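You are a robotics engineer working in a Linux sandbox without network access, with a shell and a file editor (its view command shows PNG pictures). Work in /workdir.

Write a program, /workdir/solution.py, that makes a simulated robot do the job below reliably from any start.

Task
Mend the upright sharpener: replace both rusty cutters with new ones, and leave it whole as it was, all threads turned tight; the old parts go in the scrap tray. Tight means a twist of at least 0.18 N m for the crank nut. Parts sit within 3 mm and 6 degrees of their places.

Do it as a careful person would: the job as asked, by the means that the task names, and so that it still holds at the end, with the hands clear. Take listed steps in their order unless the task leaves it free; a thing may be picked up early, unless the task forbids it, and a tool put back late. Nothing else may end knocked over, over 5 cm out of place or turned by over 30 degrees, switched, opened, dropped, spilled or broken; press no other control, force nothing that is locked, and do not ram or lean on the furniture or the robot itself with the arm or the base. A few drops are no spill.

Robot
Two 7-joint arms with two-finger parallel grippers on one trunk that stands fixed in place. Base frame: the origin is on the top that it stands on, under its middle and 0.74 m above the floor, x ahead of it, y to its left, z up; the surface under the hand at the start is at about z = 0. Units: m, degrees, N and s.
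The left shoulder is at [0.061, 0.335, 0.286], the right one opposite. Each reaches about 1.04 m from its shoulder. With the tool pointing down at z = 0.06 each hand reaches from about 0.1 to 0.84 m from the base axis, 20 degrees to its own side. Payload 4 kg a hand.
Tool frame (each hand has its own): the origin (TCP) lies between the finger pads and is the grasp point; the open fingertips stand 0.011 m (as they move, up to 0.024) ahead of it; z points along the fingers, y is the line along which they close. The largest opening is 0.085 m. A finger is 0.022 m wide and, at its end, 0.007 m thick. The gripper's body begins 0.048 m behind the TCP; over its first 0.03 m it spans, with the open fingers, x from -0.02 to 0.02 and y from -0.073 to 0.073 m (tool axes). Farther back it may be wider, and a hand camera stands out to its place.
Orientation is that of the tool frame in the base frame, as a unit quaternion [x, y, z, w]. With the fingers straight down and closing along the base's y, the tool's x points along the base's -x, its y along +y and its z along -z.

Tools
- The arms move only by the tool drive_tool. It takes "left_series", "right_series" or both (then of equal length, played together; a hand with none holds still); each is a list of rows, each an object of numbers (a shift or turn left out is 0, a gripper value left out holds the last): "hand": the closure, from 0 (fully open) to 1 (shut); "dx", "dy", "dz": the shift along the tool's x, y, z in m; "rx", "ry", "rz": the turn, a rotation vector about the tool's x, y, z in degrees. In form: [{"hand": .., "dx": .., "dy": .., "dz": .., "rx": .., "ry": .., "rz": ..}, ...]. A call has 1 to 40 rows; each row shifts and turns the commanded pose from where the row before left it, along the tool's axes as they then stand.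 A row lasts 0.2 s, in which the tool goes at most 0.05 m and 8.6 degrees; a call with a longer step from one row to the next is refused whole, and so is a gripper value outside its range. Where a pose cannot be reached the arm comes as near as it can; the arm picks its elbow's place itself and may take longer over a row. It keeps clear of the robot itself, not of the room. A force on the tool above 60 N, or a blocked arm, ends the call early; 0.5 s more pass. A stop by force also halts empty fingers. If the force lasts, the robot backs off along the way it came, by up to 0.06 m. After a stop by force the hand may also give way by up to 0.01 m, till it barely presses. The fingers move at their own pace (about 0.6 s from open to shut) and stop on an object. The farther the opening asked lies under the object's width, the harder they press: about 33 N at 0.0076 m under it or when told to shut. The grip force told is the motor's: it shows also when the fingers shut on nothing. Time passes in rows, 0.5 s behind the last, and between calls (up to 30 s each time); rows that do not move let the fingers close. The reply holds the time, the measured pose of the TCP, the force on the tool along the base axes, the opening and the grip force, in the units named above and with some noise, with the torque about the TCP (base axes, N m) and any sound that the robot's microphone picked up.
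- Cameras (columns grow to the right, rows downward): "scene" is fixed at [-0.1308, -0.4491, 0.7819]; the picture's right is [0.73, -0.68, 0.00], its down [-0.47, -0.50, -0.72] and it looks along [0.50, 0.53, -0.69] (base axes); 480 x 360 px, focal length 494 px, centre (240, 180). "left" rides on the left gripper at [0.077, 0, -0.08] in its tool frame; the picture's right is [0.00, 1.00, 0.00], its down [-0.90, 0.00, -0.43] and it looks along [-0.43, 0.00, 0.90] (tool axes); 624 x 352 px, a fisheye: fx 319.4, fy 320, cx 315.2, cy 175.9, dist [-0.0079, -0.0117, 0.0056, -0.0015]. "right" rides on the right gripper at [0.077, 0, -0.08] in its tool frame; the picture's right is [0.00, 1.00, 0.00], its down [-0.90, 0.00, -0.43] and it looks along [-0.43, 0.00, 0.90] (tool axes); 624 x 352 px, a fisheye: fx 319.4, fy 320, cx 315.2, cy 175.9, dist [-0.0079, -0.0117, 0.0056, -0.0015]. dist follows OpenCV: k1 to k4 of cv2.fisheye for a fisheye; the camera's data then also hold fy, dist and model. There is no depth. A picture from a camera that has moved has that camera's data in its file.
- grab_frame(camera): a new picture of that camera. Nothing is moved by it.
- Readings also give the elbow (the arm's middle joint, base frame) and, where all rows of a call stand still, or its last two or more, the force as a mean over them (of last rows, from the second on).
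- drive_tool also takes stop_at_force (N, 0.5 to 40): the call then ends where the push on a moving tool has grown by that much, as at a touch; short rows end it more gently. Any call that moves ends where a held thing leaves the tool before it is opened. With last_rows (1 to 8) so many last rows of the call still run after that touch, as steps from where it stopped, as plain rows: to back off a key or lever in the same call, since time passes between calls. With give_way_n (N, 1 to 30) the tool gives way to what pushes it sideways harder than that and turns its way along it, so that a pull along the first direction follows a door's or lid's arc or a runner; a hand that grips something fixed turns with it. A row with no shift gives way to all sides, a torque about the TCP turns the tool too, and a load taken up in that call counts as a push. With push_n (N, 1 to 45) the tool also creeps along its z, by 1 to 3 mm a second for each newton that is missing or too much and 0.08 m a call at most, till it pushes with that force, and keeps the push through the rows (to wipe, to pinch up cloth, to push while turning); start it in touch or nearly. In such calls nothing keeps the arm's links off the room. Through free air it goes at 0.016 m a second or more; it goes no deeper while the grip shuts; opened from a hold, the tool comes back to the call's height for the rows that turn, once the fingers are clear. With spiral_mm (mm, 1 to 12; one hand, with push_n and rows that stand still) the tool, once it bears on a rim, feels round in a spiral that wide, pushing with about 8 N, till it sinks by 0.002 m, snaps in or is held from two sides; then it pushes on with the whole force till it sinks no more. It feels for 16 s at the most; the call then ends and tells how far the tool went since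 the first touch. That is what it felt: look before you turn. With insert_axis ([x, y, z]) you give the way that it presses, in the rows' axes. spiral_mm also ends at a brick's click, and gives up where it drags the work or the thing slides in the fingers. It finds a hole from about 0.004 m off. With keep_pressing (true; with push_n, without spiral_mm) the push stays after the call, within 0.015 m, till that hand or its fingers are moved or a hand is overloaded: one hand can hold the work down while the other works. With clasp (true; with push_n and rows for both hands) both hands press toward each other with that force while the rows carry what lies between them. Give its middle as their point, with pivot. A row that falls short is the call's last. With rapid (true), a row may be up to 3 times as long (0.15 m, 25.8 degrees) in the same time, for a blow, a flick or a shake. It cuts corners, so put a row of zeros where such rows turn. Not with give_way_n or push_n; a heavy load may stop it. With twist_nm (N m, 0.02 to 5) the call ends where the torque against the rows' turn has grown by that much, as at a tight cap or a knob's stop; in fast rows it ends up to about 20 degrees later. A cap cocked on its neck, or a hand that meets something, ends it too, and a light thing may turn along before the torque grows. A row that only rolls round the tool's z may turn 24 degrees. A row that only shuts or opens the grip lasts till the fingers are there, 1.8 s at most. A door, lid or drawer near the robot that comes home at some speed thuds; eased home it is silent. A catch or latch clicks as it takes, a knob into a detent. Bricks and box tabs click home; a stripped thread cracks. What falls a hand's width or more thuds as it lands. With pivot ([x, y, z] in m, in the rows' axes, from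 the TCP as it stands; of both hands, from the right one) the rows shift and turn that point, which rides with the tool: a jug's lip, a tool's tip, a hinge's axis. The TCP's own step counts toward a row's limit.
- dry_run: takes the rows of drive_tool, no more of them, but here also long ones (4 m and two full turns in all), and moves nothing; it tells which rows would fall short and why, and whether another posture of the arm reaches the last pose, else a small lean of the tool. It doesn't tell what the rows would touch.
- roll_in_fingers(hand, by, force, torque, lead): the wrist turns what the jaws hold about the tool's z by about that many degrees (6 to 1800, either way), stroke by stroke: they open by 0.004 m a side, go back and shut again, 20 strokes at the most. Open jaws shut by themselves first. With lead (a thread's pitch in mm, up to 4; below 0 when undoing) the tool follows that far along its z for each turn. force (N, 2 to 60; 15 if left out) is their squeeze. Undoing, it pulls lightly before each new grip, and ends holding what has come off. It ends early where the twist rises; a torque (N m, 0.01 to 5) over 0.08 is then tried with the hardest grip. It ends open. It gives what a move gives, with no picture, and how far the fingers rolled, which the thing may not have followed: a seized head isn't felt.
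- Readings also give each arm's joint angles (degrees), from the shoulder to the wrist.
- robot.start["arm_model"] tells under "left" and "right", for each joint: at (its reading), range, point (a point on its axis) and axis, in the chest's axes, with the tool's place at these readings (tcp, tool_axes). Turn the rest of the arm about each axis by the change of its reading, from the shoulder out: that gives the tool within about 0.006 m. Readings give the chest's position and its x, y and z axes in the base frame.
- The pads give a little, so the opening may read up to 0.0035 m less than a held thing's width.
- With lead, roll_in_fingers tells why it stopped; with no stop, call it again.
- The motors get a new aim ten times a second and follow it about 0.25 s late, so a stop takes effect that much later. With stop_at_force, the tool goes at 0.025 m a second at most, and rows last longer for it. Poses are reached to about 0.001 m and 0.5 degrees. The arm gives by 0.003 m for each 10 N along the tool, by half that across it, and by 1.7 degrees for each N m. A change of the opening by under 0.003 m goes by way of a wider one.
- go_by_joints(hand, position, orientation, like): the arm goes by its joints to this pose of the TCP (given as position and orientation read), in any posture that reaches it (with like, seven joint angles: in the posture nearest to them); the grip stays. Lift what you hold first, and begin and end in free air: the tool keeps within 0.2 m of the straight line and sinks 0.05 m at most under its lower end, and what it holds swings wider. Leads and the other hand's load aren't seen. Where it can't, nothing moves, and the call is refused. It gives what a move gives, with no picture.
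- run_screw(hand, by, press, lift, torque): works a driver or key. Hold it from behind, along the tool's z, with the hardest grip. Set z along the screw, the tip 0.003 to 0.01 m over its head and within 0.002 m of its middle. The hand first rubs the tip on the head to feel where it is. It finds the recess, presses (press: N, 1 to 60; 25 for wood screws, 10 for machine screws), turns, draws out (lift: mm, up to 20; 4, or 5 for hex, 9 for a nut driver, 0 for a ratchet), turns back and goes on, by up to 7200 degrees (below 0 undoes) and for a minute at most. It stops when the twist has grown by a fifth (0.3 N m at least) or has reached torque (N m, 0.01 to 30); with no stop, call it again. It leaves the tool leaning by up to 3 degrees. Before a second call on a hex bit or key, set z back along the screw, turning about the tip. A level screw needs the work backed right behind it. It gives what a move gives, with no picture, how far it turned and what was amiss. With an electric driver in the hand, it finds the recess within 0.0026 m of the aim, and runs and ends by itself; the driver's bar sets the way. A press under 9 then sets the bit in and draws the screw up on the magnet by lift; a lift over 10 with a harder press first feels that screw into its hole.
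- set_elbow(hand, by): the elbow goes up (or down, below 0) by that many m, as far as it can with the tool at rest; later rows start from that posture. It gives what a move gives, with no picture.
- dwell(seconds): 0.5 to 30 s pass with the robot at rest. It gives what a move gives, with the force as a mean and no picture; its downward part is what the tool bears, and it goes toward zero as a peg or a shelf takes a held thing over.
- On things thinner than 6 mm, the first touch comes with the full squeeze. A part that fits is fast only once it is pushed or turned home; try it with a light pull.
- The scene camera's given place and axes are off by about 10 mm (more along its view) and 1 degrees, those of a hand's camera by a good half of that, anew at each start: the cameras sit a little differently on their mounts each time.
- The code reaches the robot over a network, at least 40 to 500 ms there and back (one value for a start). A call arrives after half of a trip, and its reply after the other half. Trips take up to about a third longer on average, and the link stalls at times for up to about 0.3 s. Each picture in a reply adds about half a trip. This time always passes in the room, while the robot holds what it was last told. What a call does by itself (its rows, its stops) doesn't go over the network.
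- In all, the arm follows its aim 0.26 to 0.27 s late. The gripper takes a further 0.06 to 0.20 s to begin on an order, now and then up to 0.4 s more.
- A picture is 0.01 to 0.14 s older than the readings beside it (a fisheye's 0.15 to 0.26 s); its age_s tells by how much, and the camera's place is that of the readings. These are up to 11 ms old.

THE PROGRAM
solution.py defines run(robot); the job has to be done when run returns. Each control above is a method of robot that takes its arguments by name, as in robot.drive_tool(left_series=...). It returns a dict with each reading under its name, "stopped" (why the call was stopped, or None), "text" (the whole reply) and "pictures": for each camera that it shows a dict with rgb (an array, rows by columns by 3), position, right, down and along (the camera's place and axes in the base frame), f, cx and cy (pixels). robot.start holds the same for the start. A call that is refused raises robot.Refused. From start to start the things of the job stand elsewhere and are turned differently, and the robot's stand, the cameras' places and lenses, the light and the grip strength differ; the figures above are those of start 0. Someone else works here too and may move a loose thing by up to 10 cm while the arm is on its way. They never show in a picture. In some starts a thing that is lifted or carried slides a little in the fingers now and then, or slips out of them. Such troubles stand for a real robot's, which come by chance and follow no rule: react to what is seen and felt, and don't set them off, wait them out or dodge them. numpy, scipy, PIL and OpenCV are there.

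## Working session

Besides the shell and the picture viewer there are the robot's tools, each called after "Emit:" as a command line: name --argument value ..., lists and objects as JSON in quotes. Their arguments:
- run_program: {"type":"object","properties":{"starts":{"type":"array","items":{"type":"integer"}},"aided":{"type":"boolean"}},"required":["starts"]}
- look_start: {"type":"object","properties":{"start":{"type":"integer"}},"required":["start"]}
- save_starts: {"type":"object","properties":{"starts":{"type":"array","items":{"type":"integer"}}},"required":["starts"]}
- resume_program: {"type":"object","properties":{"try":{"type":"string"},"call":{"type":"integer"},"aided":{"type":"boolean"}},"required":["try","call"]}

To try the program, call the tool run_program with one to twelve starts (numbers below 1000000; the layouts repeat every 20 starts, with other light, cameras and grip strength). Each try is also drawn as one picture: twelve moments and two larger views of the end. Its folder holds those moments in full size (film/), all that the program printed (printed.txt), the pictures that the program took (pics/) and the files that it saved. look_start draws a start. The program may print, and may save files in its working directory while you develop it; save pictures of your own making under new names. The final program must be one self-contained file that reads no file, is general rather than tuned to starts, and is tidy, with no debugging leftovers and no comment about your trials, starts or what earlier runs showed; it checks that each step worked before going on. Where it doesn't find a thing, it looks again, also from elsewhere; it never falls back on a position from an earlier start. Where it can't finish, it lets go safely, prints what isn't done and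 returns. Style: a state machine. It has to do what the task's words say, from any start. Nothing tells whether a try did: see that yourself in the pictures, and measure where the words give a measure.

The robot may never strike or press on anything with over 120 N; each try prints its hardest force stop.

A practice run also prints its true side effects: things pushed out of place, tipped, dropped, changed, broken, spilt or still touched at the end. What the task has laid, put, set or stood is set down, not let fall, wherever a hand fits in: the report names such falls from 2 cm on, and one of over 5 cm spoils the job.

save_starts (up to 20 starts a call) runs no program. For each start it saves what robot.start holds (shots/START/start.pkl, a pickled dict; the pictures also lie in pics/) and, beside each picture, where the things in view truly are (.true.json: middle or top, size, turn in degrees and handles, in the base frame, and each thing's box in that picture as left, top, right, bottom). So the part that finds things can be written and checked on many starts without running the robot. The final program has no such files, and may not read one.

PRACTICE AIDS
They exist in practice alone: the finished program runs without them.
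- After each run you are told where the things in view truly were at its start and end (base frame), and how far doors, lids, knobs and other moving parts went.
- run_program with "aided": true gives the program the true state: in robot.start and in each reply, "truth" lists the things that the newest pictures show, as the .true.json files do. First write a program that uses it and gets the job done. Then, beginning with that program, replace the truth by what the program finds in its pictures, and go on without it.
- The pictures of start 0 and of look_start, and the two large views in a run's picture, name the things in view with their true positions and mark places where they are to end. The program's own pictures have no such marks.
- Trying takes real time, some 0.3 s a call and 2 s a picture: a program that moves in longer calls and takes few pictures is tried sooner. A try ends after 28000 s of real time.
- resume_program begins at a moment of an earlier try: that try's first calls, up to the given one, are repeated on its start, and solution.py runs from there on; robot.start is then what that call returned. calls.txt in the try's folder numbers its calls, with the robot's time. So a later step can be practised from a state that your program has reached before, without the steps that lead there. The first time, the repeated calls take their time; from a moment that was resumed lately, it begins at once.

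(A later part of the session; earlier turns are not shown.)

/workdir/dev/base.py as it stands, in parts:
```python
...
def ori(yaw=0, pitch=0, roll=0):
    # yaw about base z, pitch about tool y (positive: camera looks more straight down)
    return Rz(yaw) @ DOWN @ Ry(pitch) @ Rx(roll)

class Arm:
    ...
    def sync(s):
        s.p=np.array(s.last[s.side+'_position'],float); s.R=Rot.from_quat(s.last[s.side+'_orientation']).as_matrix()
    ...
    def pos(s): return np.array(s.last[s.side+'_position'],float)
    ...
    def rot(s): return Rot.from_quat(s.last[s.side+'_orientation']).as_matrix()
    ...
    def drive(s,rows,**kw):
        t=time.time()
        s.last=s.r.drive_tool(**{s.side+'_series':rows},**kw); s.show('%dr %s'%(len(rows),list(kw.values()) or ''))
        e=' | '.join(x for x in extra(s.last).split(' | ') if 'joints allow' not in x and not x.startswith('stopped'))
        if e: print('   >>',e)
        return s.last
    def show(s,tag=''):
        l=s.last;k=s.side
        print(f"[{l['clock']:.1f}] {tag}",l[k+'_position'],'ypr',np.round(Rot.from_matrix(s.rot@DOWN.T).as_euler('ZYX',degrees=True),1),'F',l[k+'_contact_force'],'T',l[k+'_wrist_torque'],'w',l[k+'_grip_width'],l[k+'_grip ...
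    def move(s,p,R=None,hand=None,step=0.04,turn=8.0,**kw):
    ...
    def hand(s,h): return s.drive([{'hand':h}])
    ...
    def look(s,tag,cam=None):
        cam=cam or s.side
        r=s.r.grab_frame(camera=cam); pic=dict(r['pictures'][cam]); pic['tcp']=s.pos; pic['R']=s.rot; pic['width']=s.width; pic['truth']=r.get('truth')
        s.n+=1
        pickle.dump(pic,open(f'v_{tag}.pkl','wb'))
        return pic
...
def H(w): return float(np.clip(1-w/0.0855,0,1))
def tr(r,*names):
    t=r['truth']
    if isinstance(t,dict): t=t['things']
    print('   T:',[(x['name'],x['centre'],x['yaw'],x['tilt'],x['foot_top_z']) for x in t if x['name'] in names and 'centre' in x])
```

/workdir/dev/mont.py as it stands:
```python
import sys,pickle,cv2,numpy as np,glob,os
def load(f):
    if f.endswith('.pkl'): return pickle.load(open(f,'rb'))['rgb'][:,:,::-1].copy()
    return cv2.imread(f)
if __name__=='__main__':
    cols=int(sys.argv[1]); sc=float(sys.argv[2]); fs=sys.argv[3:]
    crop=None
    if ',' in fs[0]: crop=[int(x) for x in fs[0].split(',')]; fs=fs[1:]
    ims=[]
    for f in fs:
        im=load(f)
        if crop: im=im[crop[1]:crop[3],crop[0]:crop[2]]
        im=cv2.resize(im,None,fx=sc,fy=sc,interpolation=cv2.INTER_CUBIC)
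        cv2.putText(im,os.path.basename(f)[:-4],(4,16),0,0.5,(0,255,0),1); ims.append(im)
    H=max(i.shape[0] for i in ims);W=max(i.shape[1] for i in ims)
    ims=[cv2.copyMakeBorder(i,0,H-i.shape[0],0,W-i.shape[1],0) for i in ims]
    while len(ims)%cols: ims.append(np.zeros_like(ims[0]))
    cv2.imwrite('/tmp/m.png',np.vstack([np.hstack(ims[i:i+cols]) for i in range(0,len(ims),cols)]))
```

Emit:
resume_program --try "005_start0" --call 41 --aided true

```text
start 0: the program ran to its end; ended at 183 s after 37 calls; force stops 0; side effects: none; picture: runs/006_start0/film.png
truly, at the start (base frame, m): new cutter middle [0.25, 0.054, 0.021], turned -86.0 degrees; new cutter middle [0.227, -0.038, 0.021], turned 19.0 degrees; bell housing middle [0.33, -0.02, 0.068], turned -90.0 degrees; crank middle [0.33, -0.047, 0.118], turned -90.0 degrees; crank nut middle [0.33, -0.02, 0.123], turned -90.0 degrees; scrap tray top [0.304, -0.144, 0.004], turned -10.0 degrees; scrap tray middle [0.304, -0.144, 0.015], turned -10.0 degrees; cutter board middle [0.27, 0.15, 0.012], turned -90.0 degrees; leaflet middle [0.591, 0.002, 0.133], turned -92.0 degrees; eraser plug middle [0.347, 0.323, 0.019], turned -90.0 degrees; eraser plug middle [0.389, 0.323, 0.019], turned -90.0 degrees; eraser plug middle [0.305, 0.323, 0.019], turned -90.0 degrees; eraser plug middle [0.263, 0.323, 0.019], turned -90.0 degrees; eraser plug middle [0.221, 0.323, 0.019], turned -90.0 degrees; ferrule middle [0.347, 0.367, 0.017], turned -90.0 degrees; tip board middle [0.305, 0.345, 0.006], turned -90.0 degrees
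truly, at the end (base frame, m): new cutter middle [0.25, 0.054, 0.021], turned -86.0 degrees; new cutter middle [0.227, -0.038, 0.021], turned 19.0 degrees; bell housing middle [0.421, -0.28, 0.034], turned -90.0 degrees; crank middle [0.42, -0.138, 0.016], turned -90.0 degrees; crank nut middle [0.401, 0.089, 0.008], turned -31.0 degrees; rusty cutter middle [0.33, -0.003, 0.061], turned -90.0 degrees; rusty cutter middle [0.33, -0.038, 0.061], turned -90.0 degrees; scrap tray top [0.303, -0.144, 0.004], turned -10.0 degrees; scrap tray middle [0.303, -0.144, 0.015], turned -10.0 degrees; cutter board middle [0.27, 0.15, 0.012], turned -90.0 degrees; leaflet middle [0.591, 0.002, 0.133], turned -92.0 degrees; eraser plug middle [0.347, 0.323, 0.019], turned -90.0 degrees; eraser plug middle [0.389, 0.323, 0.019], turned -90.0 degrees; eraser plug middle [0.305, 0.323, 0.019], turned -90.0 degrees; ferrule middle [0.347, 0.367, 0.017], turned -90.0 degrees; ferrule middle [0.389, 0.367, 0.017], turned -90.0 degrees
6, -0.0198, 0.095] ypr [ 0.2 -0.3  0.2] F [-0.5, 0.8, -0.1] T [-0.04, -0.02, -0.01] w 0.0659 32.9  
[149.5] 7r [20] [0.3291, -0.0203, 0.1208] ypr [ 0.2 -0.3  0.3] F [0.6, 0.5, -0.7] T [0.03, 0.07, 0.0] w 0.0659 33.2  
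   T: [('bell housing', [0.33, -0.02, 0.094], -90.0, 0, [0.06, 0.128])]
[154.6] 9r [20] [0.3294, -0.0206, 0.2113] ypr [ 0.2 -0.3  0.3] F [-0.4, 0.2, -1.6] T [-0.02, 0.02, -0.03] w 0.0659 32.7  
   T: [('bell housing', [0.331, -0.02, 0.184], -90.0, 0, [0.15, 0.219])]
[157.5] 7r  [0.4199, -0.2806, 0.2115] ypr [ 0.2 -0.3  0.3] F [0.2, 0.3, -1.8] T [-0.08, -0.01, -0.01] w 0.0659 32.9  
[159.2] 4r  [0.4184, -0.2789, 0.0795] ypr [ 0.2 -0.3  0.3] F [-0.7, 0.5, -1.4] T [0.0, -0.01, 0.01] w 0.0659 32.6  
[161.9] 10r [4] [0.4196, -0.28, 0.0609] ypr [ 0.2 -0.3  0.2] F [-0.2, 0.0, -0.2] T [-0.01, -0.01, 0.01] w 0.0659 32.5 stopped in row 9 (right hand): the force on the tool changed by as much as was asked; the commanded pose now lies on the row's line, as far along as the tool got 
   T: [('bell housing', [0.421, -0.28, 0.034], -90.0, 0, [0.0, 0.068])]
[163.2] 1r  [0.4203, -0.2808, 0.0611] ypr [ 0.2 -0.3  0.3] F [-0.3, -1.0, -0.2] T [-0.02, -0.01, 0.03] w 0.0851 0.1  
[165.1] 4r  [0.42, -0.2804, 0.1993] ypr [ 0.2 -0.3  0.3] F [0.4, -0.6, -0.3] T [-0.01, -0.04, 0.0] w 0.0851 0.2  
   T: [('bell housing', [0.421, -0.28, 0.034], -90.0, 0, [0.0, 0.068])]
[168.1] 7r  [0.3314, -0.0214, 0.1597] ypr [-0.2  0.1 -0.5] F [0.2, -0.1, -1.0] T [0.03, -0.01, -0.03] w 0.0851 0.1  
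[{'name': 'rusty cutter', 'centre': [0.33, -0.003, 0.061], 'size': [0.018, 0.018, 0.042], 'yaw': -90.0, 'tilt': 0, 'foot_top_z': [0.04, 0.082]}, {'name': 'rusty cutter', 'centre': [0.33, -0.038, 0.061], 'size': [0.018, 0.018, 0.042], 'yaw': -90.0, 'tilt': 0, 'foot_top_z': [0.04, 0.082]}] {'eraser plug', 'leaflet', 'bell housing', 'cutter board', 'rusty cutter', 'ferrule', 'new cutter', 'crank', 'scrap tray', 'crank nut'}
[170.5] 4r  [0.3926, -0.0209, 0.15] ypr [-0.  25.4 -0.1] F [-0.2, 0.3, -0.5] T [0.01, -0.01, 0.01] w 0.0851 0.1  
[174.4] 12r  [0.3322, -0.0199, 0.1592] ypr [-90.3  -0.2  -0.1] F [0.8, 0.8, -0.2] T [0.03, 0.0, -0.03] w 0.0851 0.0  
[178.4] 12r  [0.3317, -0.0199, 0.159] ypr [-0.2  0.3  0.1] F [0.4, 0.5, -0.2] T [-0.01, -0.01, -0.01] w 0.0851 0.0  
[180.2] 4r  [0.2969, -0.0187, 0.1001] ypr [ -0.3 -29.9  -0. ] F [-1.0, 1.2, 0.9] T [-0.03, -0.05, -0.02] w 0.0851 0.0  
[182.6] 4r  [0.3321, -0.0194, 0.1601] ypr [-0.3  0.1 -0.1] F [0.6, 0.2, 0.3] T [0.02, 0.0, -0.07] w 0.0851 0.0
```

```bash
cd /workdir; cut -c1-250 runs/006_start0/printed.txt | head -24; python3 dev/mont.py 3 1.0 runs/006_start0/v_{crank_down,crank_table,bell_side,bell_grip,bell_up,bell_table}.pkl; cp /tmp/m.png /tmp/m2.png;  python3 dev/mont.py 2 2.2 120,30,500,352 runs/006_start0/v_in*.pkl
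```

```text
   T: [('crank', [0.331, -0.047, 0.159], -90.0, 2, [0.143, 0.176])]
[123.0] 4r  [0.4189, -0.1103, 0.1703] ypr [-89.9  -0.1  -0.2] F [-0.2, 0.7, 0.4] T [-0.01, 0.0, -0.02] w 0.023 33.0  
[124.7] 4r  [0.4175, -0.1087, 0.0401] ypr [-89.9  -0.1  -0.1] F [0.2, -0.2, -0.5] T [-0.01, -0.01, -0.06] w 0.023 32.8  
[127.1] 9r [4] [0.4197, -0.1102, 0.0253] ypr [-89.9  -0.2  -0.2] F [-0.2, 0.4, 0.4] T [0.0, 0.0, 0.04] w 0.0226 32.2 stopped in row 7 (right hand): the force on the tool changed by as much as was asked; the commanded pose now lies on the row's line, 
   T: [('crank', [0.42, -0.138, 0.016], -90.0, 0, [0.0, 0.031])]
[128.6] 1r  [0.4199, -0.1103, 0.0253] ypr [-89.9  -0.2  -0.1] F [-0.9, 0.7, -0.7] T [0.0, 0.0, 0.0] w 0.0399 0.1  
   T: [('crank', [0.42, -0.138, 0.016], -90.0, 0, [0.0, 0.031])]
[130.5] 2r  [0.4191, -0.1093, 0.0808] ypr [-89.9  -0.    0.2] F [0.0, 0.4, 0.3] T [0.01, 0.0, 0.0] w 0.0399 0.0  
[133.8] 12r  [0.4199, -0.1415, 0.0709] ypr [-0.1 -0.1  0.2] F [-0.2, 0.4, 0.0] T [0.0, -0.03, 0.02] w 0.0399 0.0  
   T: [('bell housing', [0.33, -0.02, 0.068], -90.0, 0, [0.034, 0.102]), ('crank', [0.42, -0.138, 0.016], -90.0, 0, [0.0, 0.031])]
[136.1] 3r  [0.418, -0.141, 0.18] ypr [-0.2 -0.1  0.2] F [0.4, -0.3, 0.0] T [-0.04, 0.0, 0.01] w 0.0399 0.0  
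[138.0] 4r  [0.3272, -0.0217, 0.1591] ypr [ 0.1 -0.2 -0.1] F [-0.3, -0.1, 0.6] T [0.02, -0.03, -0.02] w 0.0846 0.0  
[140.3] 4r  [0.3089, -0.0218, 0.13] ypr [ -0.3 -30.4   0.1] F [-0.3, -0.1, 0.6] T [0.01, 0.01, -0.01] w 0.0846 0.0  
[142.7] 4r  [0.328, -0.0207, 0.1304] ypr [ 0.2 -0.2  0.5] F [0.2, 0.0, 0.5] T [0.0, 0.04, 0.02] w 0.0846 0.1  
[145.0] 2r [6] [0.3287, -0.0198, 0.0951] ypr [ 0.2 -0.3  0.2] F [-0.3, 0.0, -0.6] T [0.02, -0.01, -0.02] w 0.0846 0.0  
[146.5] 1r  [0.3286, -0.0198, 0.095] ypr [ 0.2 -0.3  0.2] F [-0.5, 0.8, -0.1] T [-0.04, -0.02, -0.01] w 0.0659 32.9  
[149.5] 7r [20] [0.3291, -0.0203, 0.1208] ypr [ 0.2 -0.3  0.3] F [0.6, 0.5, -0.7] T [0.03, 0.07, 0.0] w 0.0659 33.2  
   T: [('bell housing', [0.33, -0.02, 0.094], -90.0, 0, [0.06, 0.128])]
[154.6] 9r [20] [0.3294, -0.0206, 0.2113] ypr [ 0.2 -0.3  0.3] F [-0.4, 0.2, -1.6] T [-0.02, 0.02, -0.03] w 0.0659 32.7  
   T: [('bell housing', [0.331, -0.02, 0.184], -90.0, 0, [0.15, 0.219])]
[157.5] 7r  [0.4199, -0.2806, 0.2115] ypr [ 0.2 -0.3  0.3] F [0.2, 0.3, -1.8] T [-0.08, -0.01, -0.01] w 0.0659 32.9  
[159.2] 4r  [0.4184, -0.2789, 0.0795] ypr [ 0.2 -0.3  0.3] F [-0.7, 0.5, -1.4] T [0.0, -0.01, 0.01] w 0.0659 32.6  
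[161.9] 10r [4] [0.4196, -0.28, 0.0609] ypr [ 0.2 -0.3  0.2] F [-0.2, 0.0, -0.2] T [-0.01, -0.01, 0.01] w 0.0659 32.5 stopped in row 9 (right hand): the force on the tool changed by as much as was asked; the commanded pose now lies on the row's line,
   T: [('bell housing', [0.421, -0.28, 0.034], -90.0, 0, [0.0, 0.068])]
```

View /tmp/m2.png

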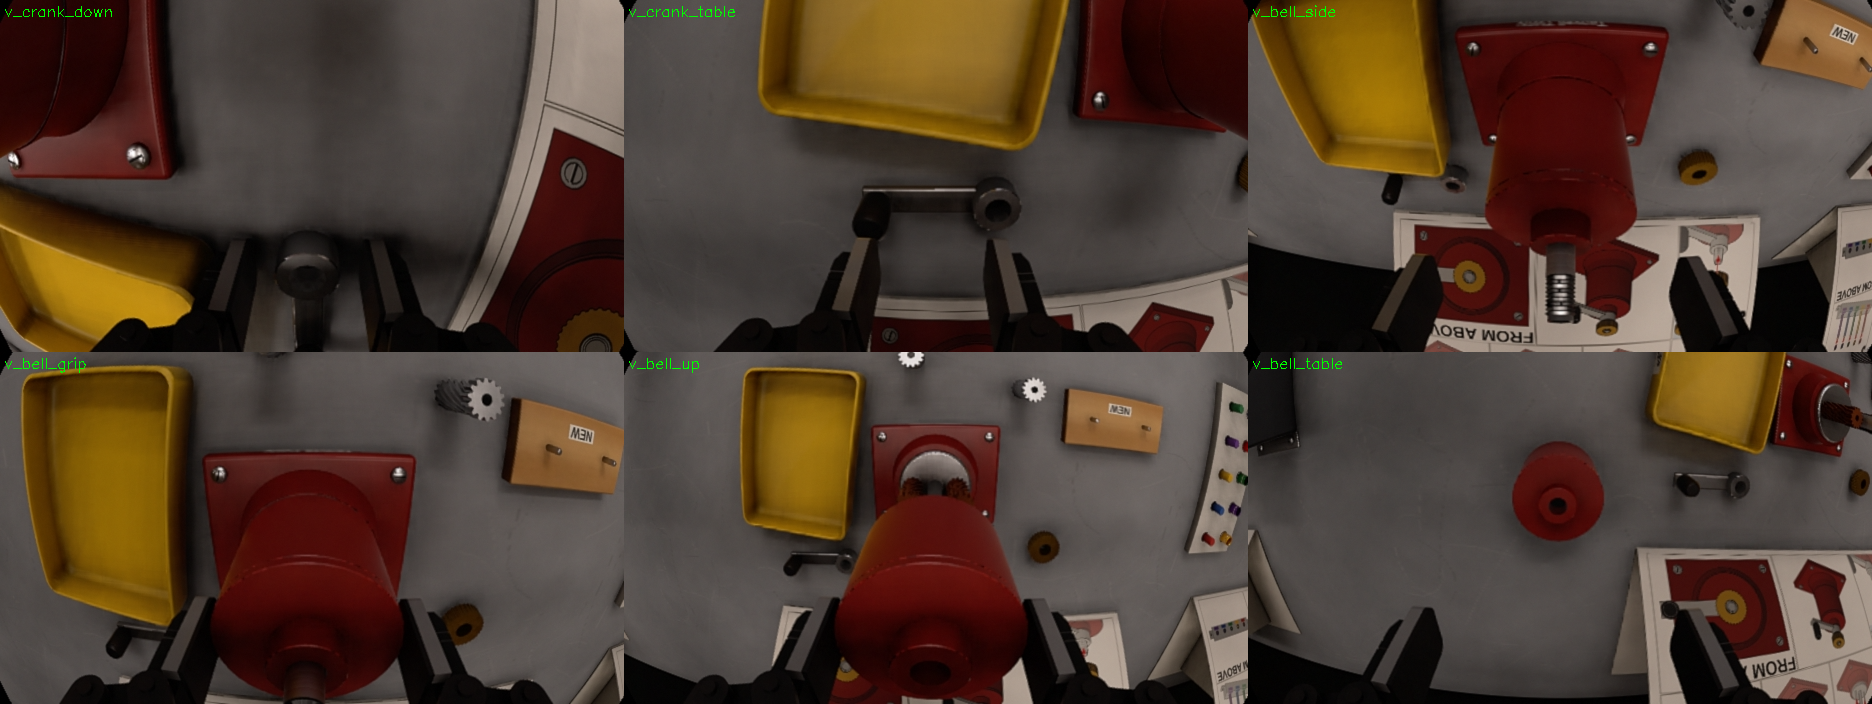

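View /tmp/m.png

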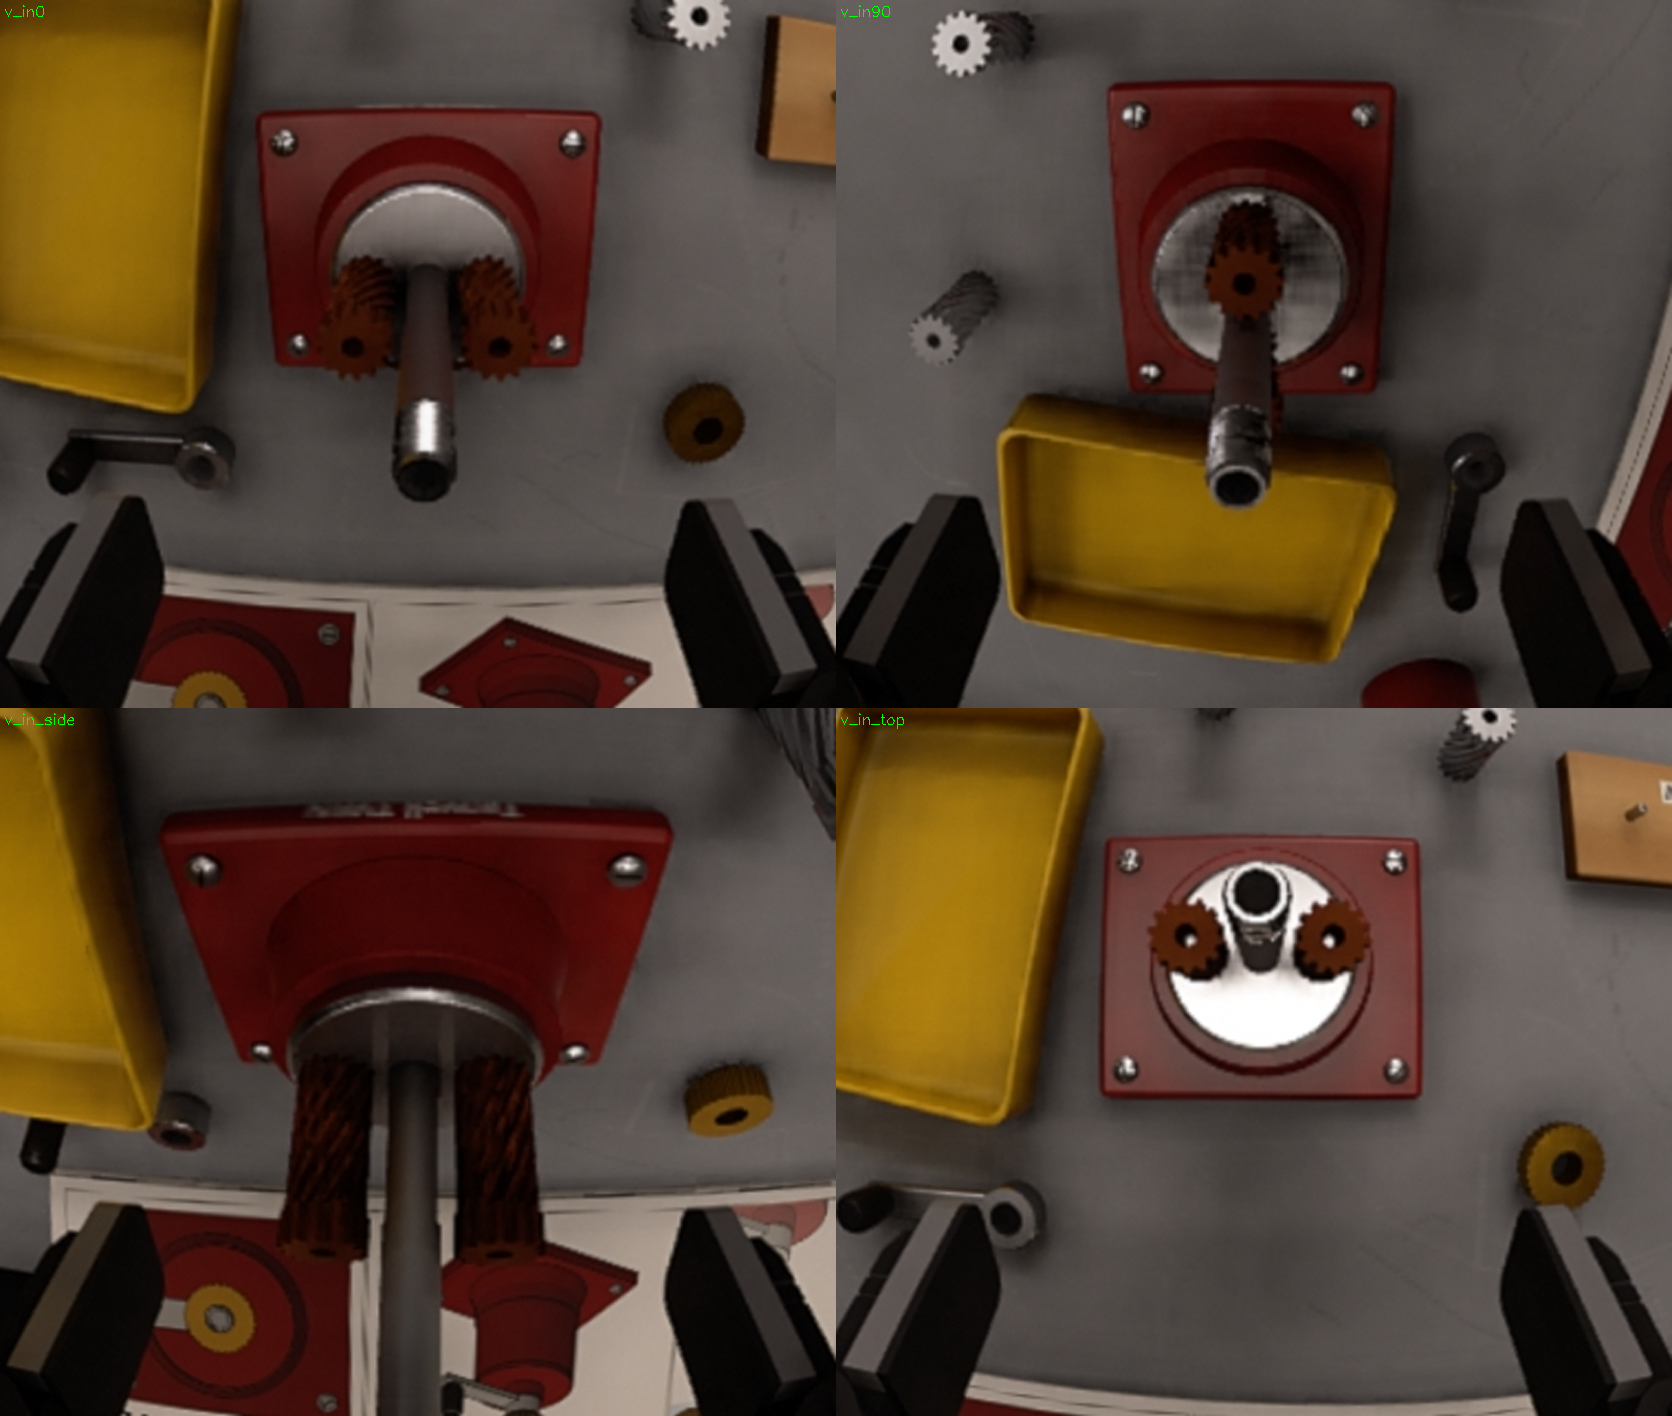

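```bash
cd /workdir/dev && cat >> base.py <<'EOF'
def settle(A,p,R=None,tol=0.0003):
    R=A.R if R is None else R
    p=np.array(p,float)
    for i in range(3):
        if np.linalg.norm(A.pos-p)<tol and np.linalg.norm(Rot.from_matrix(A.rot.T@R).as_rotvec())<0.004: break
        A.sync(); A.move(p,R)
    A.p=p; A.R=R
EOF
sed -i "s/l\['stopped'\] or ''/(l['stopped'] or '')[:70]/" base.py
cat > e6.py <<'EOF'
def run(robot):
    A=Arm(robot,'right')
    for k,(sy,yaw) in enumerate([(1,-90),(-1,-270)]):
        y=-0.02+sy*0.0175
        A.move([0.33,y,0.17],ori(-90),hand=H(0.032))
        if k: A.move([0.33,y,0.17],ori(-180)); A.move([0.33,y,0.17],ori(yaw)); print(A.last['right_joint angles'],A.last['right_elbow'])
        A.move([0.33,y,0.12]); settle(A,[0.33,y,0.12])
        A.move([0.33,y,0.09],step=0.02,stop_at_force=6); A.hand(1); A.look('old%d'%k)
        A.move([0.33,y,0.135],step=0.01,stop_at_force=15); tr(A.last,'rusty cutter'); A.look('old_up%d'%k)
        A.move([0.33,y,0.20]); 
        if k: A.move([0.33,y-0.05,0.2],ori(-180))
        A.move([0.304+sy*0.03,-0.144,0.20],ori(0 if k==0 else -90)); A.move([0.304+sy*0.03,-0.144,0.20],ori(0)); A.move([0.304+sy*0.03,-0.144,0.07]); A.move([0.304+sy*0.03,-0.144,0.04],step=0.005,stop_at_force=3)
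        A.hand(H(0.035)); tr(A.last,'rusty cutter'); A.move(A.p+[0,0,0.13])
    A.move([0.33,-0.02,0.16],ori(0)); p=A.look('in0')
    A.move([0.33+0.06,-0.02,0.15],ori(0,25)); A.look('in_top')
    A.move([0.33,-0.02,0.16],ori(0))
    A.move([0.33-0.035,-0.02,0.10],ori(0,-30)); A.look('in_side')
    A.move([0.30,-0.02,0.18],ori(0))
    A.move([0.25,0.054,0.18],ori(0)); A.move([0.25,0.054,0.08],ori(0)); settle(A,[0.25,0.054,0.08])
    A.move([0.25,0.054,0.05],step=0.02,stop_at_force=4); A.hand(1); A.move([0.25,0.054,0.19]); A.look('new_held'); tr(A.last,'new cutter')
    A.move([0.33,-0.0025,0.19],ori(-90)); A.move([0.33,-0.0025,0.135]); settle(A,[0.33,-0.0025,0.135]); A.look('new_over'); tr(A.last,'new cutter')
    A.move([0.33,-0.0025,0.085],step=0.005,stop_at_force=4); tr(A.last,'new cutter'); A.look('new_in')
EOF
cat base.py e6.py > ../solution.py; tail -1 ../runs/006_start0/calls.txt
```

```text
78 182.6 s drive_tool
```

Emit:
resume_program --try "006_start0" --call 78 --aided true

```text
start 0: the program ran to its end; ended at 289 s after 62 calls; force stops 0; side effects: us cutter is still touched; picture: runs/007_start0/film.png
truly, at the start (base frame, m): new cutter middle [0.25, 0.054, 0.021], turned -86.0 degrees; new cutter middle [0.227, -0.038, 0.021], turned 19.0 degrees; bell housing middle [0.33, -0.02, 0.068], turned -90.0 degrees; crank middle [0.33, -0.047, 0.118], turned -90.0 degrees; crank nut middle [0.33, -0.02, 0.123], turned -90.0 degrees; scrap tray top [0.304, -0.144, 0.004], turned -10.0 degrees; scrap tray middle [0.304, -0.144, 0.015], turned -10.0 degrees; cutter board middle [0.27, 0.15, 0.012], turned -90.0 degrees; leaflet middle [0.591, 0.002, 0.133], turned -92.0 degrees; eraser plug middle [0.347, 0.323, 0.019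], turned -90.0 degrees; eraser plug middle [0.389, 0.323, 0.019], turned -90.0 degrees; eraser plug middle [0.305, 0.323, 0.019], turned -90.0 degrees; eraser plug middle [0.263, 0.323, 0.019], turned -90.0 degrees; eraser plug middle [0.221, 0.323, 0.019], turned -90.0 degrees; ferrule middle [0.347, 0.367, 0.017], turned -90.0 degrees; tip board middle [0.305, 0.345, 0.006], turned -90.0 degrees
truly, at the end (base frame, m): new cutter middle [0.33, -0.003, 0.061], turned -175.0 degrees; new cutter middle [0.227, -0.038, 0.021], turned 19.0 degrees; bell housing middle [0.422, -0.28, 0.034], turned -90.0 degrees; crank middle [0.42, -0.138, 0.016], turned -90.0 degrees; crank nut middle [0.401, 0.089, 0.008], turned -31.0 degrees; rusty cutter middle [0.333, -0.144, 0.025], turned 0.0 degrees; rusty cutter middle [0.272, -0.143, 0.025], turned -180.0 degrees; scrap tray top [0.303, -0.144, 0.004], turned -10.0 degrees; scrap tray middle [0.303, -0.144, 0.015], turned -10.0 degrees; cutter board middle [0.27, 0.15, 0.012], turned -90.0 degrees; leaflet middle [0.591, 0.002, 0.133], turned -92.0 degrees; eraser plug middle [0.347, 0.323, 0.019], turned -90.0 degrees; eraser plug middle [0.305, 0.323, 0.019], turned -90.0 degrees; eraser plug middle [0.389, 0.323, 0.019], turned -90.0 degrees; eraser plug middle [0.263, 0.323, 0.019], turned -90.0 degrees; eraser plug middle [0.221, 0.323, 0.019], turned -90.0 degrees
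[0.02, -0.04, 0.01] w 0.0344 0.2  
[259.0] 4r  [0.3302, -0.0199, 0.1612] ypr [-0.1  0.1 -0.1] F [-0.6, 0.5, 0.2] T [-0.03, 0.05, -0.01] w 0.0344 0.1  
[261.0] 4r  [0.2956, -0.0213, 0.1016] ypr [  0.  -29.9  -0.1] F [-0.1, -0.9, 0.0] T [0.02, 0.0, 0.04] w 0.0344 0.0  
[263.8] 4r  [0.3005, -0.0207, 0.1806] ypr [ 0.  -0.3  0. ] F [0.4, 0.7, -0.2] T [-0.01, -0.05, 0.0] w 0.0344 0.1  
[265.3] 3r  [0.2501, 0.0524, 0.1795] ypr [-0.1  0.1 -0.1] F [-0.7, -0.7, -0.4] T [0.03, -0.02, -0.01] w 0.0344 0.2  
[267.0] 3r  [0.25, 0.0542, 0.0807] ypr [-0.1  0.1  0.1] F [1.3, 0.5, -0.2] T [-0.01, 0.02, -0.01] w 0.0344 0.0  
[268.1] 1r  [0.2506, 0.0536, 0.0797] ypr [-0.1  0.1  0.1] F [0.1, 0.9, -0.3] T [0.01, -0.01, 0.04] w 0.0344 0.0  
[269.2] 1r  [0.2495, 0.0546, 0.0807] ypr [ 0.5 -0.3 -0.2] F [-0.5, -0.2, 1.0] T [-0.03, -0.02, 0.0] w 0.0344 0.0  
[270.4] 1r  [0.2506, 0.0533, 0.0798] ypr [-0.1  0.1  0.1] F [-0.1, -0.2, 0.7] T [0.03, 0.01, 0.02] w 0.0344 0.2  
[272.6] 2r [4] [0.2508, 0.0526, 0.0493] ypr [-0.1  0.1  0.1] F [0.0, -0.2, 0.1] T [0.03, 0.0, 0.02] w 0.0344 0.0  
[274.2] 1r  [0.2509, 0.0528, 0.0498] ypr [-0.1  0.1  0.1] F [0.9, -0.2, 0.5] T [-0.03, -0.01, 0.01] w 0.0182 32.5  
[276.0] 4r  [0.2499, 0.0538, 0.1894] ypr [-0.1  0.1  0.1] F [0.1, 0.4, 0.0] T [-0.02, -0.01, 0.02] w 0.0182 32.6  
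   T: [('new cutter', [0.249, 0.054, 0.161], -86.0, 1, [0.139, 0.182]), ('new cutter', [0.227, -0.038, 0.021], 19.0, 0, [0.0, 0.042])]
[280.1] 12r  [0.3305, -0.0042, 0.1892] ypr [-90.2  -0.1  -0.2] F [0.4, 0.0, -1.4] T [-0.02, 0.02, -0.02] w 0.0182 33.1  
[281.4] 2r  [0.3288, -0.0041, 0.1349] ypr [-90.2  -0.1  -0.2] F [0.2, -0.1, -0.5] T [0.0, 0.0, 0.0] w 0.0182 32.7  
[282.6] 1r  [0.3307, -0.0025, 0.1353] ypr [-90.1   0.2   0.1] F [0.0, -0.5, -1.3] T [0.0, 0.01, -0.03] w 0.0182 33.0  
[283.7] 1r  [0.3308, -0.0022, 0.1354] ypr [-90.2  -0.   -0.2] F [-0.1, -0.2, -0.9] T [0.01, -0.01, -0.02] w 0.0182 33.0  
[284.8] 1r  [0.3293, -0.0026, 0.1346] ypr [-89.7  -0.1   0.4] F [-1.6, 0.0, -0.4] T [0.03, -0.07, -0.02] w 0.0182 33.3  
   T: [('new cutter', [0.33, -0.002, 0.106], -175.0, 1, [0.085, 0.127]), ('new cutter', [0.227, -0.038, 0.021], 19.0, 0, [0.0, 0.042])]
[288.5] 10r [4] [0.3303, -0.0032, 0.0895] ypr [-89.8  -0.    0.2] F [-1.2, 0.4, 0.8] T [0.04, 0.01, -0.01] w 0.0182 33.2 stopped in row 10 (right hand): the force on the tool changed by as mu 
   T: [('new cutter', [0.33, -0.003, 0.061], -175.0, 0, [0.04, 0.082]), ('new cutter', [0.227, -0.038, 0.021], 19.0, 0, [0.0, 0.042])]
```

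```bash
cd /workdir; cut -c1-170 runs/007_start0/printed.txt | sed -n '1,14p;20,24p'; python3 dev/mont.py 3 2 170,50,470,352 runs/007_start0/v_{old0,old_up0,in0,in_side,new_held,new_over}.pkl
```

```text
[186.9] 12r  [0.33, -0.0039, 0.1705] ypr [-90.2  -0.2  -0.5] F [0.9, -0.4, 0.6] T [0.03, -0.02, -0.02] w 0.0315 0.1  
[188.2] 2r  [0.3284, -0.0018, 0.1203] ypr [-90.2  -0.2  -0.6] F [0.3, -0.3, -0.1] T [-0.02, 0.0, -0.06] w 0.0315 0.0  
[189.3] 1r  [0.3301, -0.0038, 0.1201] ypr [-90.1   0.1   0.4] F [0.3, -0.1, 1.2] T [-0.03, -0.04, -0.02] w 0.0315 0.2  
[190.4] 1r  [0.3306, -0.0022, 0.1202] ypr [-90.2   0.1  -0.1] F [0.9, -0.2, -0.4] T [0.02, -0.01, 0.02] w 0.0315 0.0  
[191.6] 1r  [0.3304, -0.0023, 0.1205] ypr [-90.    0.1  -0.1] F [0.0, -0.2, 0.5] T [-0.03, -0.01, 0.02] w 0.0315 0.0  
[193.7] 2r [6] [0.3297, -0.0038, 0.09] ypr [-90.    0.1  -0.1] F [-0.8, 0.4, -0.8] T [0.01, -0.05, -0.02] w 0.0315 0.0  
[195.2] 1r  [0.33, -0.0039, 0.0903] ypr [-90.    0.1  -0.1] F [-0.1, -0.1, -0.4] T [-0.03, -0.03, -0.02] w 0.0173 32.8  
[198.6] 5r [15] [0.3306, -0.003, 0.1339] ypr [-90.    0.1  -0.1] F [0.3, 0.1, -0.6] T [0.01, -0.03, 0.04] w 0.0173 33.0  
   T: [('rusty cutter', [0.331, -0.002, 0.105], -90.0, 0, [0.084, 0.126]), ('rusty cutter', [0.33, -0.038, 0.061], -90.0, 0, [0.04, 0.082])]
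[200.6] 2r  [0.3299, -0.0034, 0.1981] ypr [-90.    0.1  -0.1] F [0.0, 0.5, -1.6] T [0.03, 0.02, -0.02] w 0.0173 32.5  
[204.0] 12r  [0.3349, -0.1451, 0.1991] ypr [0.  0.2 0.2] F [0.2, 0.4, -1.2] T [0.02, 0.0, 0.02] w 0.0173 32.4  
[205.1] 1r  [0.3349, -0.1449, 0.1987] ypr [0.3 0.1 0.1] F [0.2, -0.7, 0.2] T [-0.01, 0.02, 0.02] w 0.0173 33.3  
[206.8] 4r  [0.3347, -0.1449, 0.0702] ypr [0.3 0.1 0.1] F [0.6, -0.7, -0.5] T [0.01, -0.01, -0.02] w 0.0173 33.1  
[208.7] 6r [3] [0.3352, -0.1449, 0.0543] ypr [0.3 0.1 0.1] F [-1.0, -0.3, 0.6] T [-0.02, 0.01, -0.02] w 0.0173 33.1 stopped in row 5 (right hand): the force on the tool c
[222.2] 12r  [0.3291, -0.0366, 0.1695] ypr [89.7 -0.1 -0.1] F [0.8, 0.1, -0.4] T [-0.01, 0.02, 0.01] w 0.0314 0.1  
[38.4, 22.1, -11.9, 107.4, 5.8, 50.9, -143.4] [0.1862, -0.2371, 0.6745]
[223.5] 2r  [0.3286, -0.0373, 0.1198] ypr [89.8  0.   0. ] F [-0.6, 0.0, -0.3] T [0.01, -0.03, 0.01] w 0.0314 0.1  
[224.6] 1r  [0.3309, -0.0373, 0.1206] ypr [89.8 -0.1 -0.1] F [-0.2, 0.7, 0.2] T [0.01, 0.01, 0.03] w 0.0314 0.1  
[225.7] 1r  [0.3307, -0.0373, 0.119] ypr [90.3  0.  -0.2] F [-0.2, -0.2, -0.8] T [0.03, -0.01, 0.03] w 0.0314 0.1  
```

View /tmp/m.png

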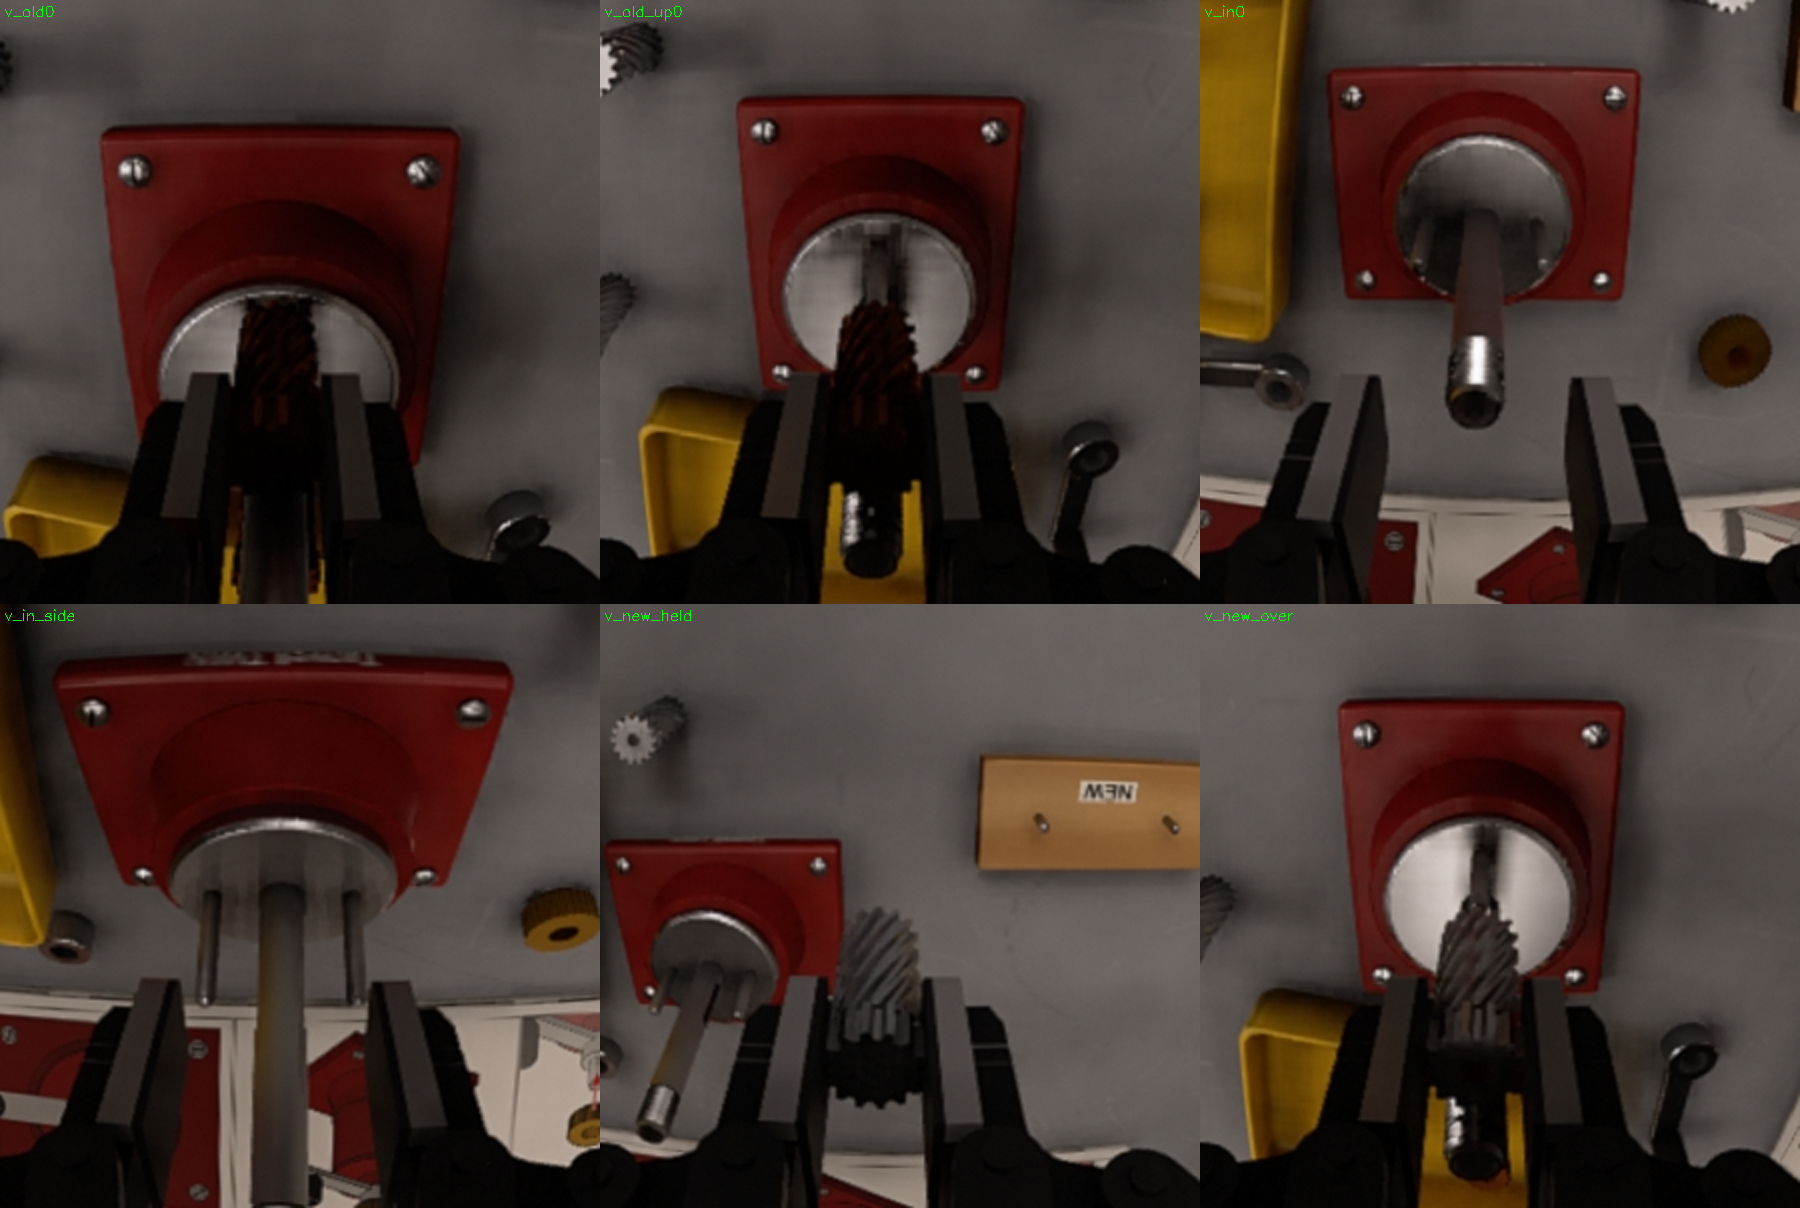

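```bash
cd /workdir/dev && cat > e7.py <<'EOF'
def run(robot):
    A=Arm(robot,'right')
    A.hand(H(0.032)); A.move([0.33,-0.0025,0.19])
    A.move([0.227,-0.038,0.19],ori(-90)); A.move([0.227,-0.038,0.05]); A.hand(1); A.move([0.227,-0.038,0.19])
    A.move([0.33,-0.0375,0.19],ori(-180)); A.move([0.332,-0.0395,0.19],ori(-270)); A.move([0.332,-0.0395,0.13])
    A.move([0.332,-0.0395,0.085],step=0.005,stop_at_force=3); tr(A.last,'new cutter')
    A.drive([{}]*2,push_n=8,spiral_mm=5); A.sync(); tr(A.last,'new cutter')
    A.move([A.p[0],A.p[1],0.085],step=0.005,stop_at_force=5); tr(A.last,'new cutter')
    A.hand(H(0.032)); A.move(A.p+[0,0,0.11]); A.move([0.38,-0.15,0.2],ori(-135))
    A.move([0.4215,-0.28,0.2],ori(0),hand=0); A.move([0.4215,-0.28,0.061]); A.hand(1); A.move([0.4215,-0.28,0.21])
    A.move([0.332,-0.0215,0.21]); A.move([0.332,-0.0215,0.16],stop_at_force=4,step=0.02);  A.move([0.332,-0.0215,0.09],stop_at_force=4,step=0.005); tr(A.last,'bell housing','new cutter')
    if A.pos[2]>0.097:
        A.drive([{}]*2,push_n=8,spiral_mm=5); A.sync(); tr(A.last,'bell housing')
        A.move([A.p[0],A.p[1],0.09],step=0.005,stop_at_force=5); tr(A.last,'bell housing')
    A.hand(0); A.move(A.p+[0,0,0.09]);  tr(A.last,'bell housing')
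    A.move([0.42,-0.1103,0.18],ori(-90),hand=H(0.036)); A.move([0.42,-0.1103,0.0253]); A.hand(1); A.move([0.42,-0.1103,0.17])
    A.move([0.3315,-0.0215,0.17]); A.move([0.3315,-0.0215,0.12],stop_at_force=4,step=0.005); tr(A.last,'crank')
    if A.pos[2]>0.129:
        A.drive([{}]*2,push_n=8,spiral_mm=5); A.sync(); tr(A.last,'crank')
        A.move([A.p[0],A.p[1],0.12],step=0.005,stop_at_force=5); tr(A.last,'crank')
    A.hand(H(0.04)); A.move(A.p+[0,0,0.05]); tr(A.last,'crank')
    A.move([0.401,0.089,0.18],ori(0),hand=H(0.046)); A.move([0.401,0.089,0.0255]); A.hand(1); A.move([0.401,0.089,0.17])
    A.move([0.331,-0.021,0.17]); A.move([0.331,-0.021,0.14],stop_at_force=4,step=0.003); tr(A.last,'crank nut')
    A.drive([{}]*2,push_n=8,spiral_mm=4); A.sync(); tr(A.last,'crank nut')
EOF
cat base.py e7.py > ../solution.py; tail -1 ../runs/007_start0/calls.txt
```

```text
140 288.9 s grab_frame
```

Emit:
resume_program --try "007_start0" --call 140 --aided true

```text
start 0: the program ran to its end; ended at 415 s after 43 calls; force stops 0; side effects: none; picture: runs/008_start0/film.png
truly, at the start (base frame, m): new cutter middle [0.25, 0.054, 0.021], turned -86.0 degrees; new cutter middle [0.227, -0.038, 0.021], turned 19.0 degrees; bell housing middle [0.33, -0.02, 0.068], turned -90.0 degrees; crank middle [0.33, -0.047, 0.118], turned -90.0 degrees; crank nut middle [0.33, -0.02, 0.123], turned -90.0 degrees; scrap tray top [0.304, -0.144, 0.004], turned -10.0 degrees; scrap tray middle [0.304, -0.144, 0.015], turned -10.0 degrees; cutter board middle [0.27, 0.15, 0.012], turned -90.0 degrees; leaflet middle [0.591, 0.002, 0.133], turned -92.0 degrees; eraser plug middle [0.347, 0.323, 0.019], turned -90.0 degrees; eraser plug middle [0.389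, 0.323, 0.019], turned -90.0 degrees; eraser plug middle [0.305, 0.323, 0.019], turned -90.0 degrees; eraser plug middle [0.263, 0.323, 0.019], turned -90.0 degrees; eraser plug middle [0.221, 0.323, 0.019], turned -90.0 degrees; ferrule middle [0.347, 0.367, 0.017], turned -90.0 degrees; tip board middle [0.305, 0.345, 0.006], turned -90.0 degrees
truly, at the end (base frame, m): new cutter middle [0.33, -0.003, 0.061], turned -175.0 degrees; new cutter middle [0.33, -0.037, 0.061], turned -162.0 degrees; bell housing middle [0.33, -0.02, 0.068], turned -90.0 degrees; crank middle [0.331, -0.048, 0.116], turned -89.0 degrees; crank nut middle [0.45, 0.049, 0.008], turned -138.0 degrees; rusty cutter middle [0.334, -0.145, 0.025], turned 0.0 degrees; rusty cutter middle [0.272, -0.143, 0.025], turned 180.0 degrees; scrap tray top [0.303, -0.144, 0.004], turned -10.0 degrees; scrap tray middle [0.303, -0.144, 0.015], turned -10.0 degrees; cutter board middle [0.27, 0.15, 0.012], turned -90.0 degrees; leaflet middle [0.591, 0.002, 0.133], turned -92.0 degrees; eraser plug middle [0.347, 0.323, 0.019], turned -90.0 degrees; eraser plug middle [0.389, 0.323, 0.019], turned -90.0 degrees; eraser plug middle [0.305, 0.323, 0.019], turned -90.0 degrees; ferrule middle [0.347, 0.367, 0.017], turned -90.0 degrees; ferrule middle [0.389, 0.367, 0.017], turned -90.0 degrees
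.01] w 0.023 32.7  
[372.6] 4r  [0.4173, -0.1095, 0.1687] ypr [-90.    0.1  -0.2] F [-0.7, 0.0, -0.1] T [0.0, 0.02, -0.01] w 0.023 32.7  
[374.3] 4r  [0.3303, -0.0204, 0.1699] ypr [-89.9   0.1  -0.1] F [0.6, 0.9, 0.0] T [0.06, 0.03, 0.0] w 0.023 32.7  
[376.1] 10r [4] [0.3307, -0.0203, 0.1573] ypr [-89.8   0.2  -0.2] F [-0.7, 1.6, 0.5] T [0.06, 0.04, -0.02] w 0.023 32.5 stopped in row 5 (right hand): the force on the tool changed by as muc 
   T: [('crank', [0.331, -0.048, 0.147], -88.0, 0, [0.131, 0.163])]
[380.4] 2r [8, 5] [0.3298, -0.0197, 0.1277] ypr [-89.8  -0.3  -0. ] F [0.3, -0.1, 0.8] T [0.02, -0.02, -0.02] w 0.023 33.0 stopped in row 2 (right hand): it sank and bears again, or is held fro 
   >> the right tool went since the first touch: [-0.0008, 0.0011, -0.0296]
   T: [('crank', [0.331, -0.047, 0.118], -88.0, 0, [0.102, 0.133])]
[381.8] 2r [5] [0.3297, -0.0196, 0.1277] ypr [-89.8  -0.3  -0. ] F [0.3, 0.1, -0.2] T [-0.01, 0.01, 0.0] w 0.023 32.7 stopped in row 2 (right hand): the force on the tool changed by as muc 
   T: [('crank', [0.331, -0.047, 0.118], -88.0, 0, [0.102, 0.133])]
[383.1] 1r  [0.3297, -0.0196, 0.1276] ypr [-89.8  -0.3  -0. ] F [0.0, 0.3, 0.2] T [-0.04, 0.03, -0.02] w 0.0403 0.1  
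[384.6] 2r  [0.3295, -0.0196, 0.1778] ypr [-89.8  -0.4   0.1] F [0.0, 0.0, -0.2] T [-0.01, -0.03, 0.02] w 0.0403 0.0  
   T: [('crank', [0.331, -0.048, 0.116], -89.0, 5, [0.097, 0.135])]
[387.9] 12r  [0.4015, 0.0897, 0.1792] ypr [ 0.   0.  -0.2] F [-0.5, 0.1, 0.4] T [0.0, 0.0, 0.0] w 0.0462 0.1  
[389.6] 4r  [0.401, 0.09, 0.0244] ypr [-0.2 -0.  -0.2] F [0.0, 0.0, -0.2] T [-0.01, 0.01, 0.02] w 0.0462 0.1  
[392.1] 1r  [0.4011, 0.0898, 0.0249] ypr [-0.2 -0.1 -0.1] F [0.7, 0.3, 0.4] T [-0.05, 0.0, -0.01] w 0.0001 26.4  
[393.8] 4r  [0.4011, 0.0888, 0.1699] ypr [-0.2 -0.1 -0.1] F [-0.4, -0.6, -1.2] T [0.0, 0.04, 0.0] w 0.0001 26.5  
[395.5] 4r  [0.3307, -0.021, 0.1708] ypr [-0.2 -0.2  0. ] F [-0.9, 1.2, 0.6] T [0.01, -0.02, 0.03] w 0.0001 26.4  
[397.7] 10r [4] [0.3318, -0.021, 0.1568] ypr [-0.2 -0.1 -0.2] F [-0.1, 0.2, 0.3] T [0.04, 0.0, -0.01] w 0.0001 26.7 stopped in row 6 (right hand): the force on the tool changed by as muc 
   T: [('crank nut', [0.45, 0.049, 0.008], -138.0, 0, [0.0, 0.015])]
[415.2] 2r [8, 4] [0.3314, -0.0249, 0.1569] ypr [-0.3 -0.6  0.2] F [3.8, 0.5, 7.2] T [0.08, -0.06, 0.03] w 0.0001 26.7  
   >> the right tool went since the first touch: [-0.0006, -0.0037, 0.0]
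   T: [('crank nut', [0.45, 0.049, 0.008], -138.0, 0, [0.0, 0.015])]
```

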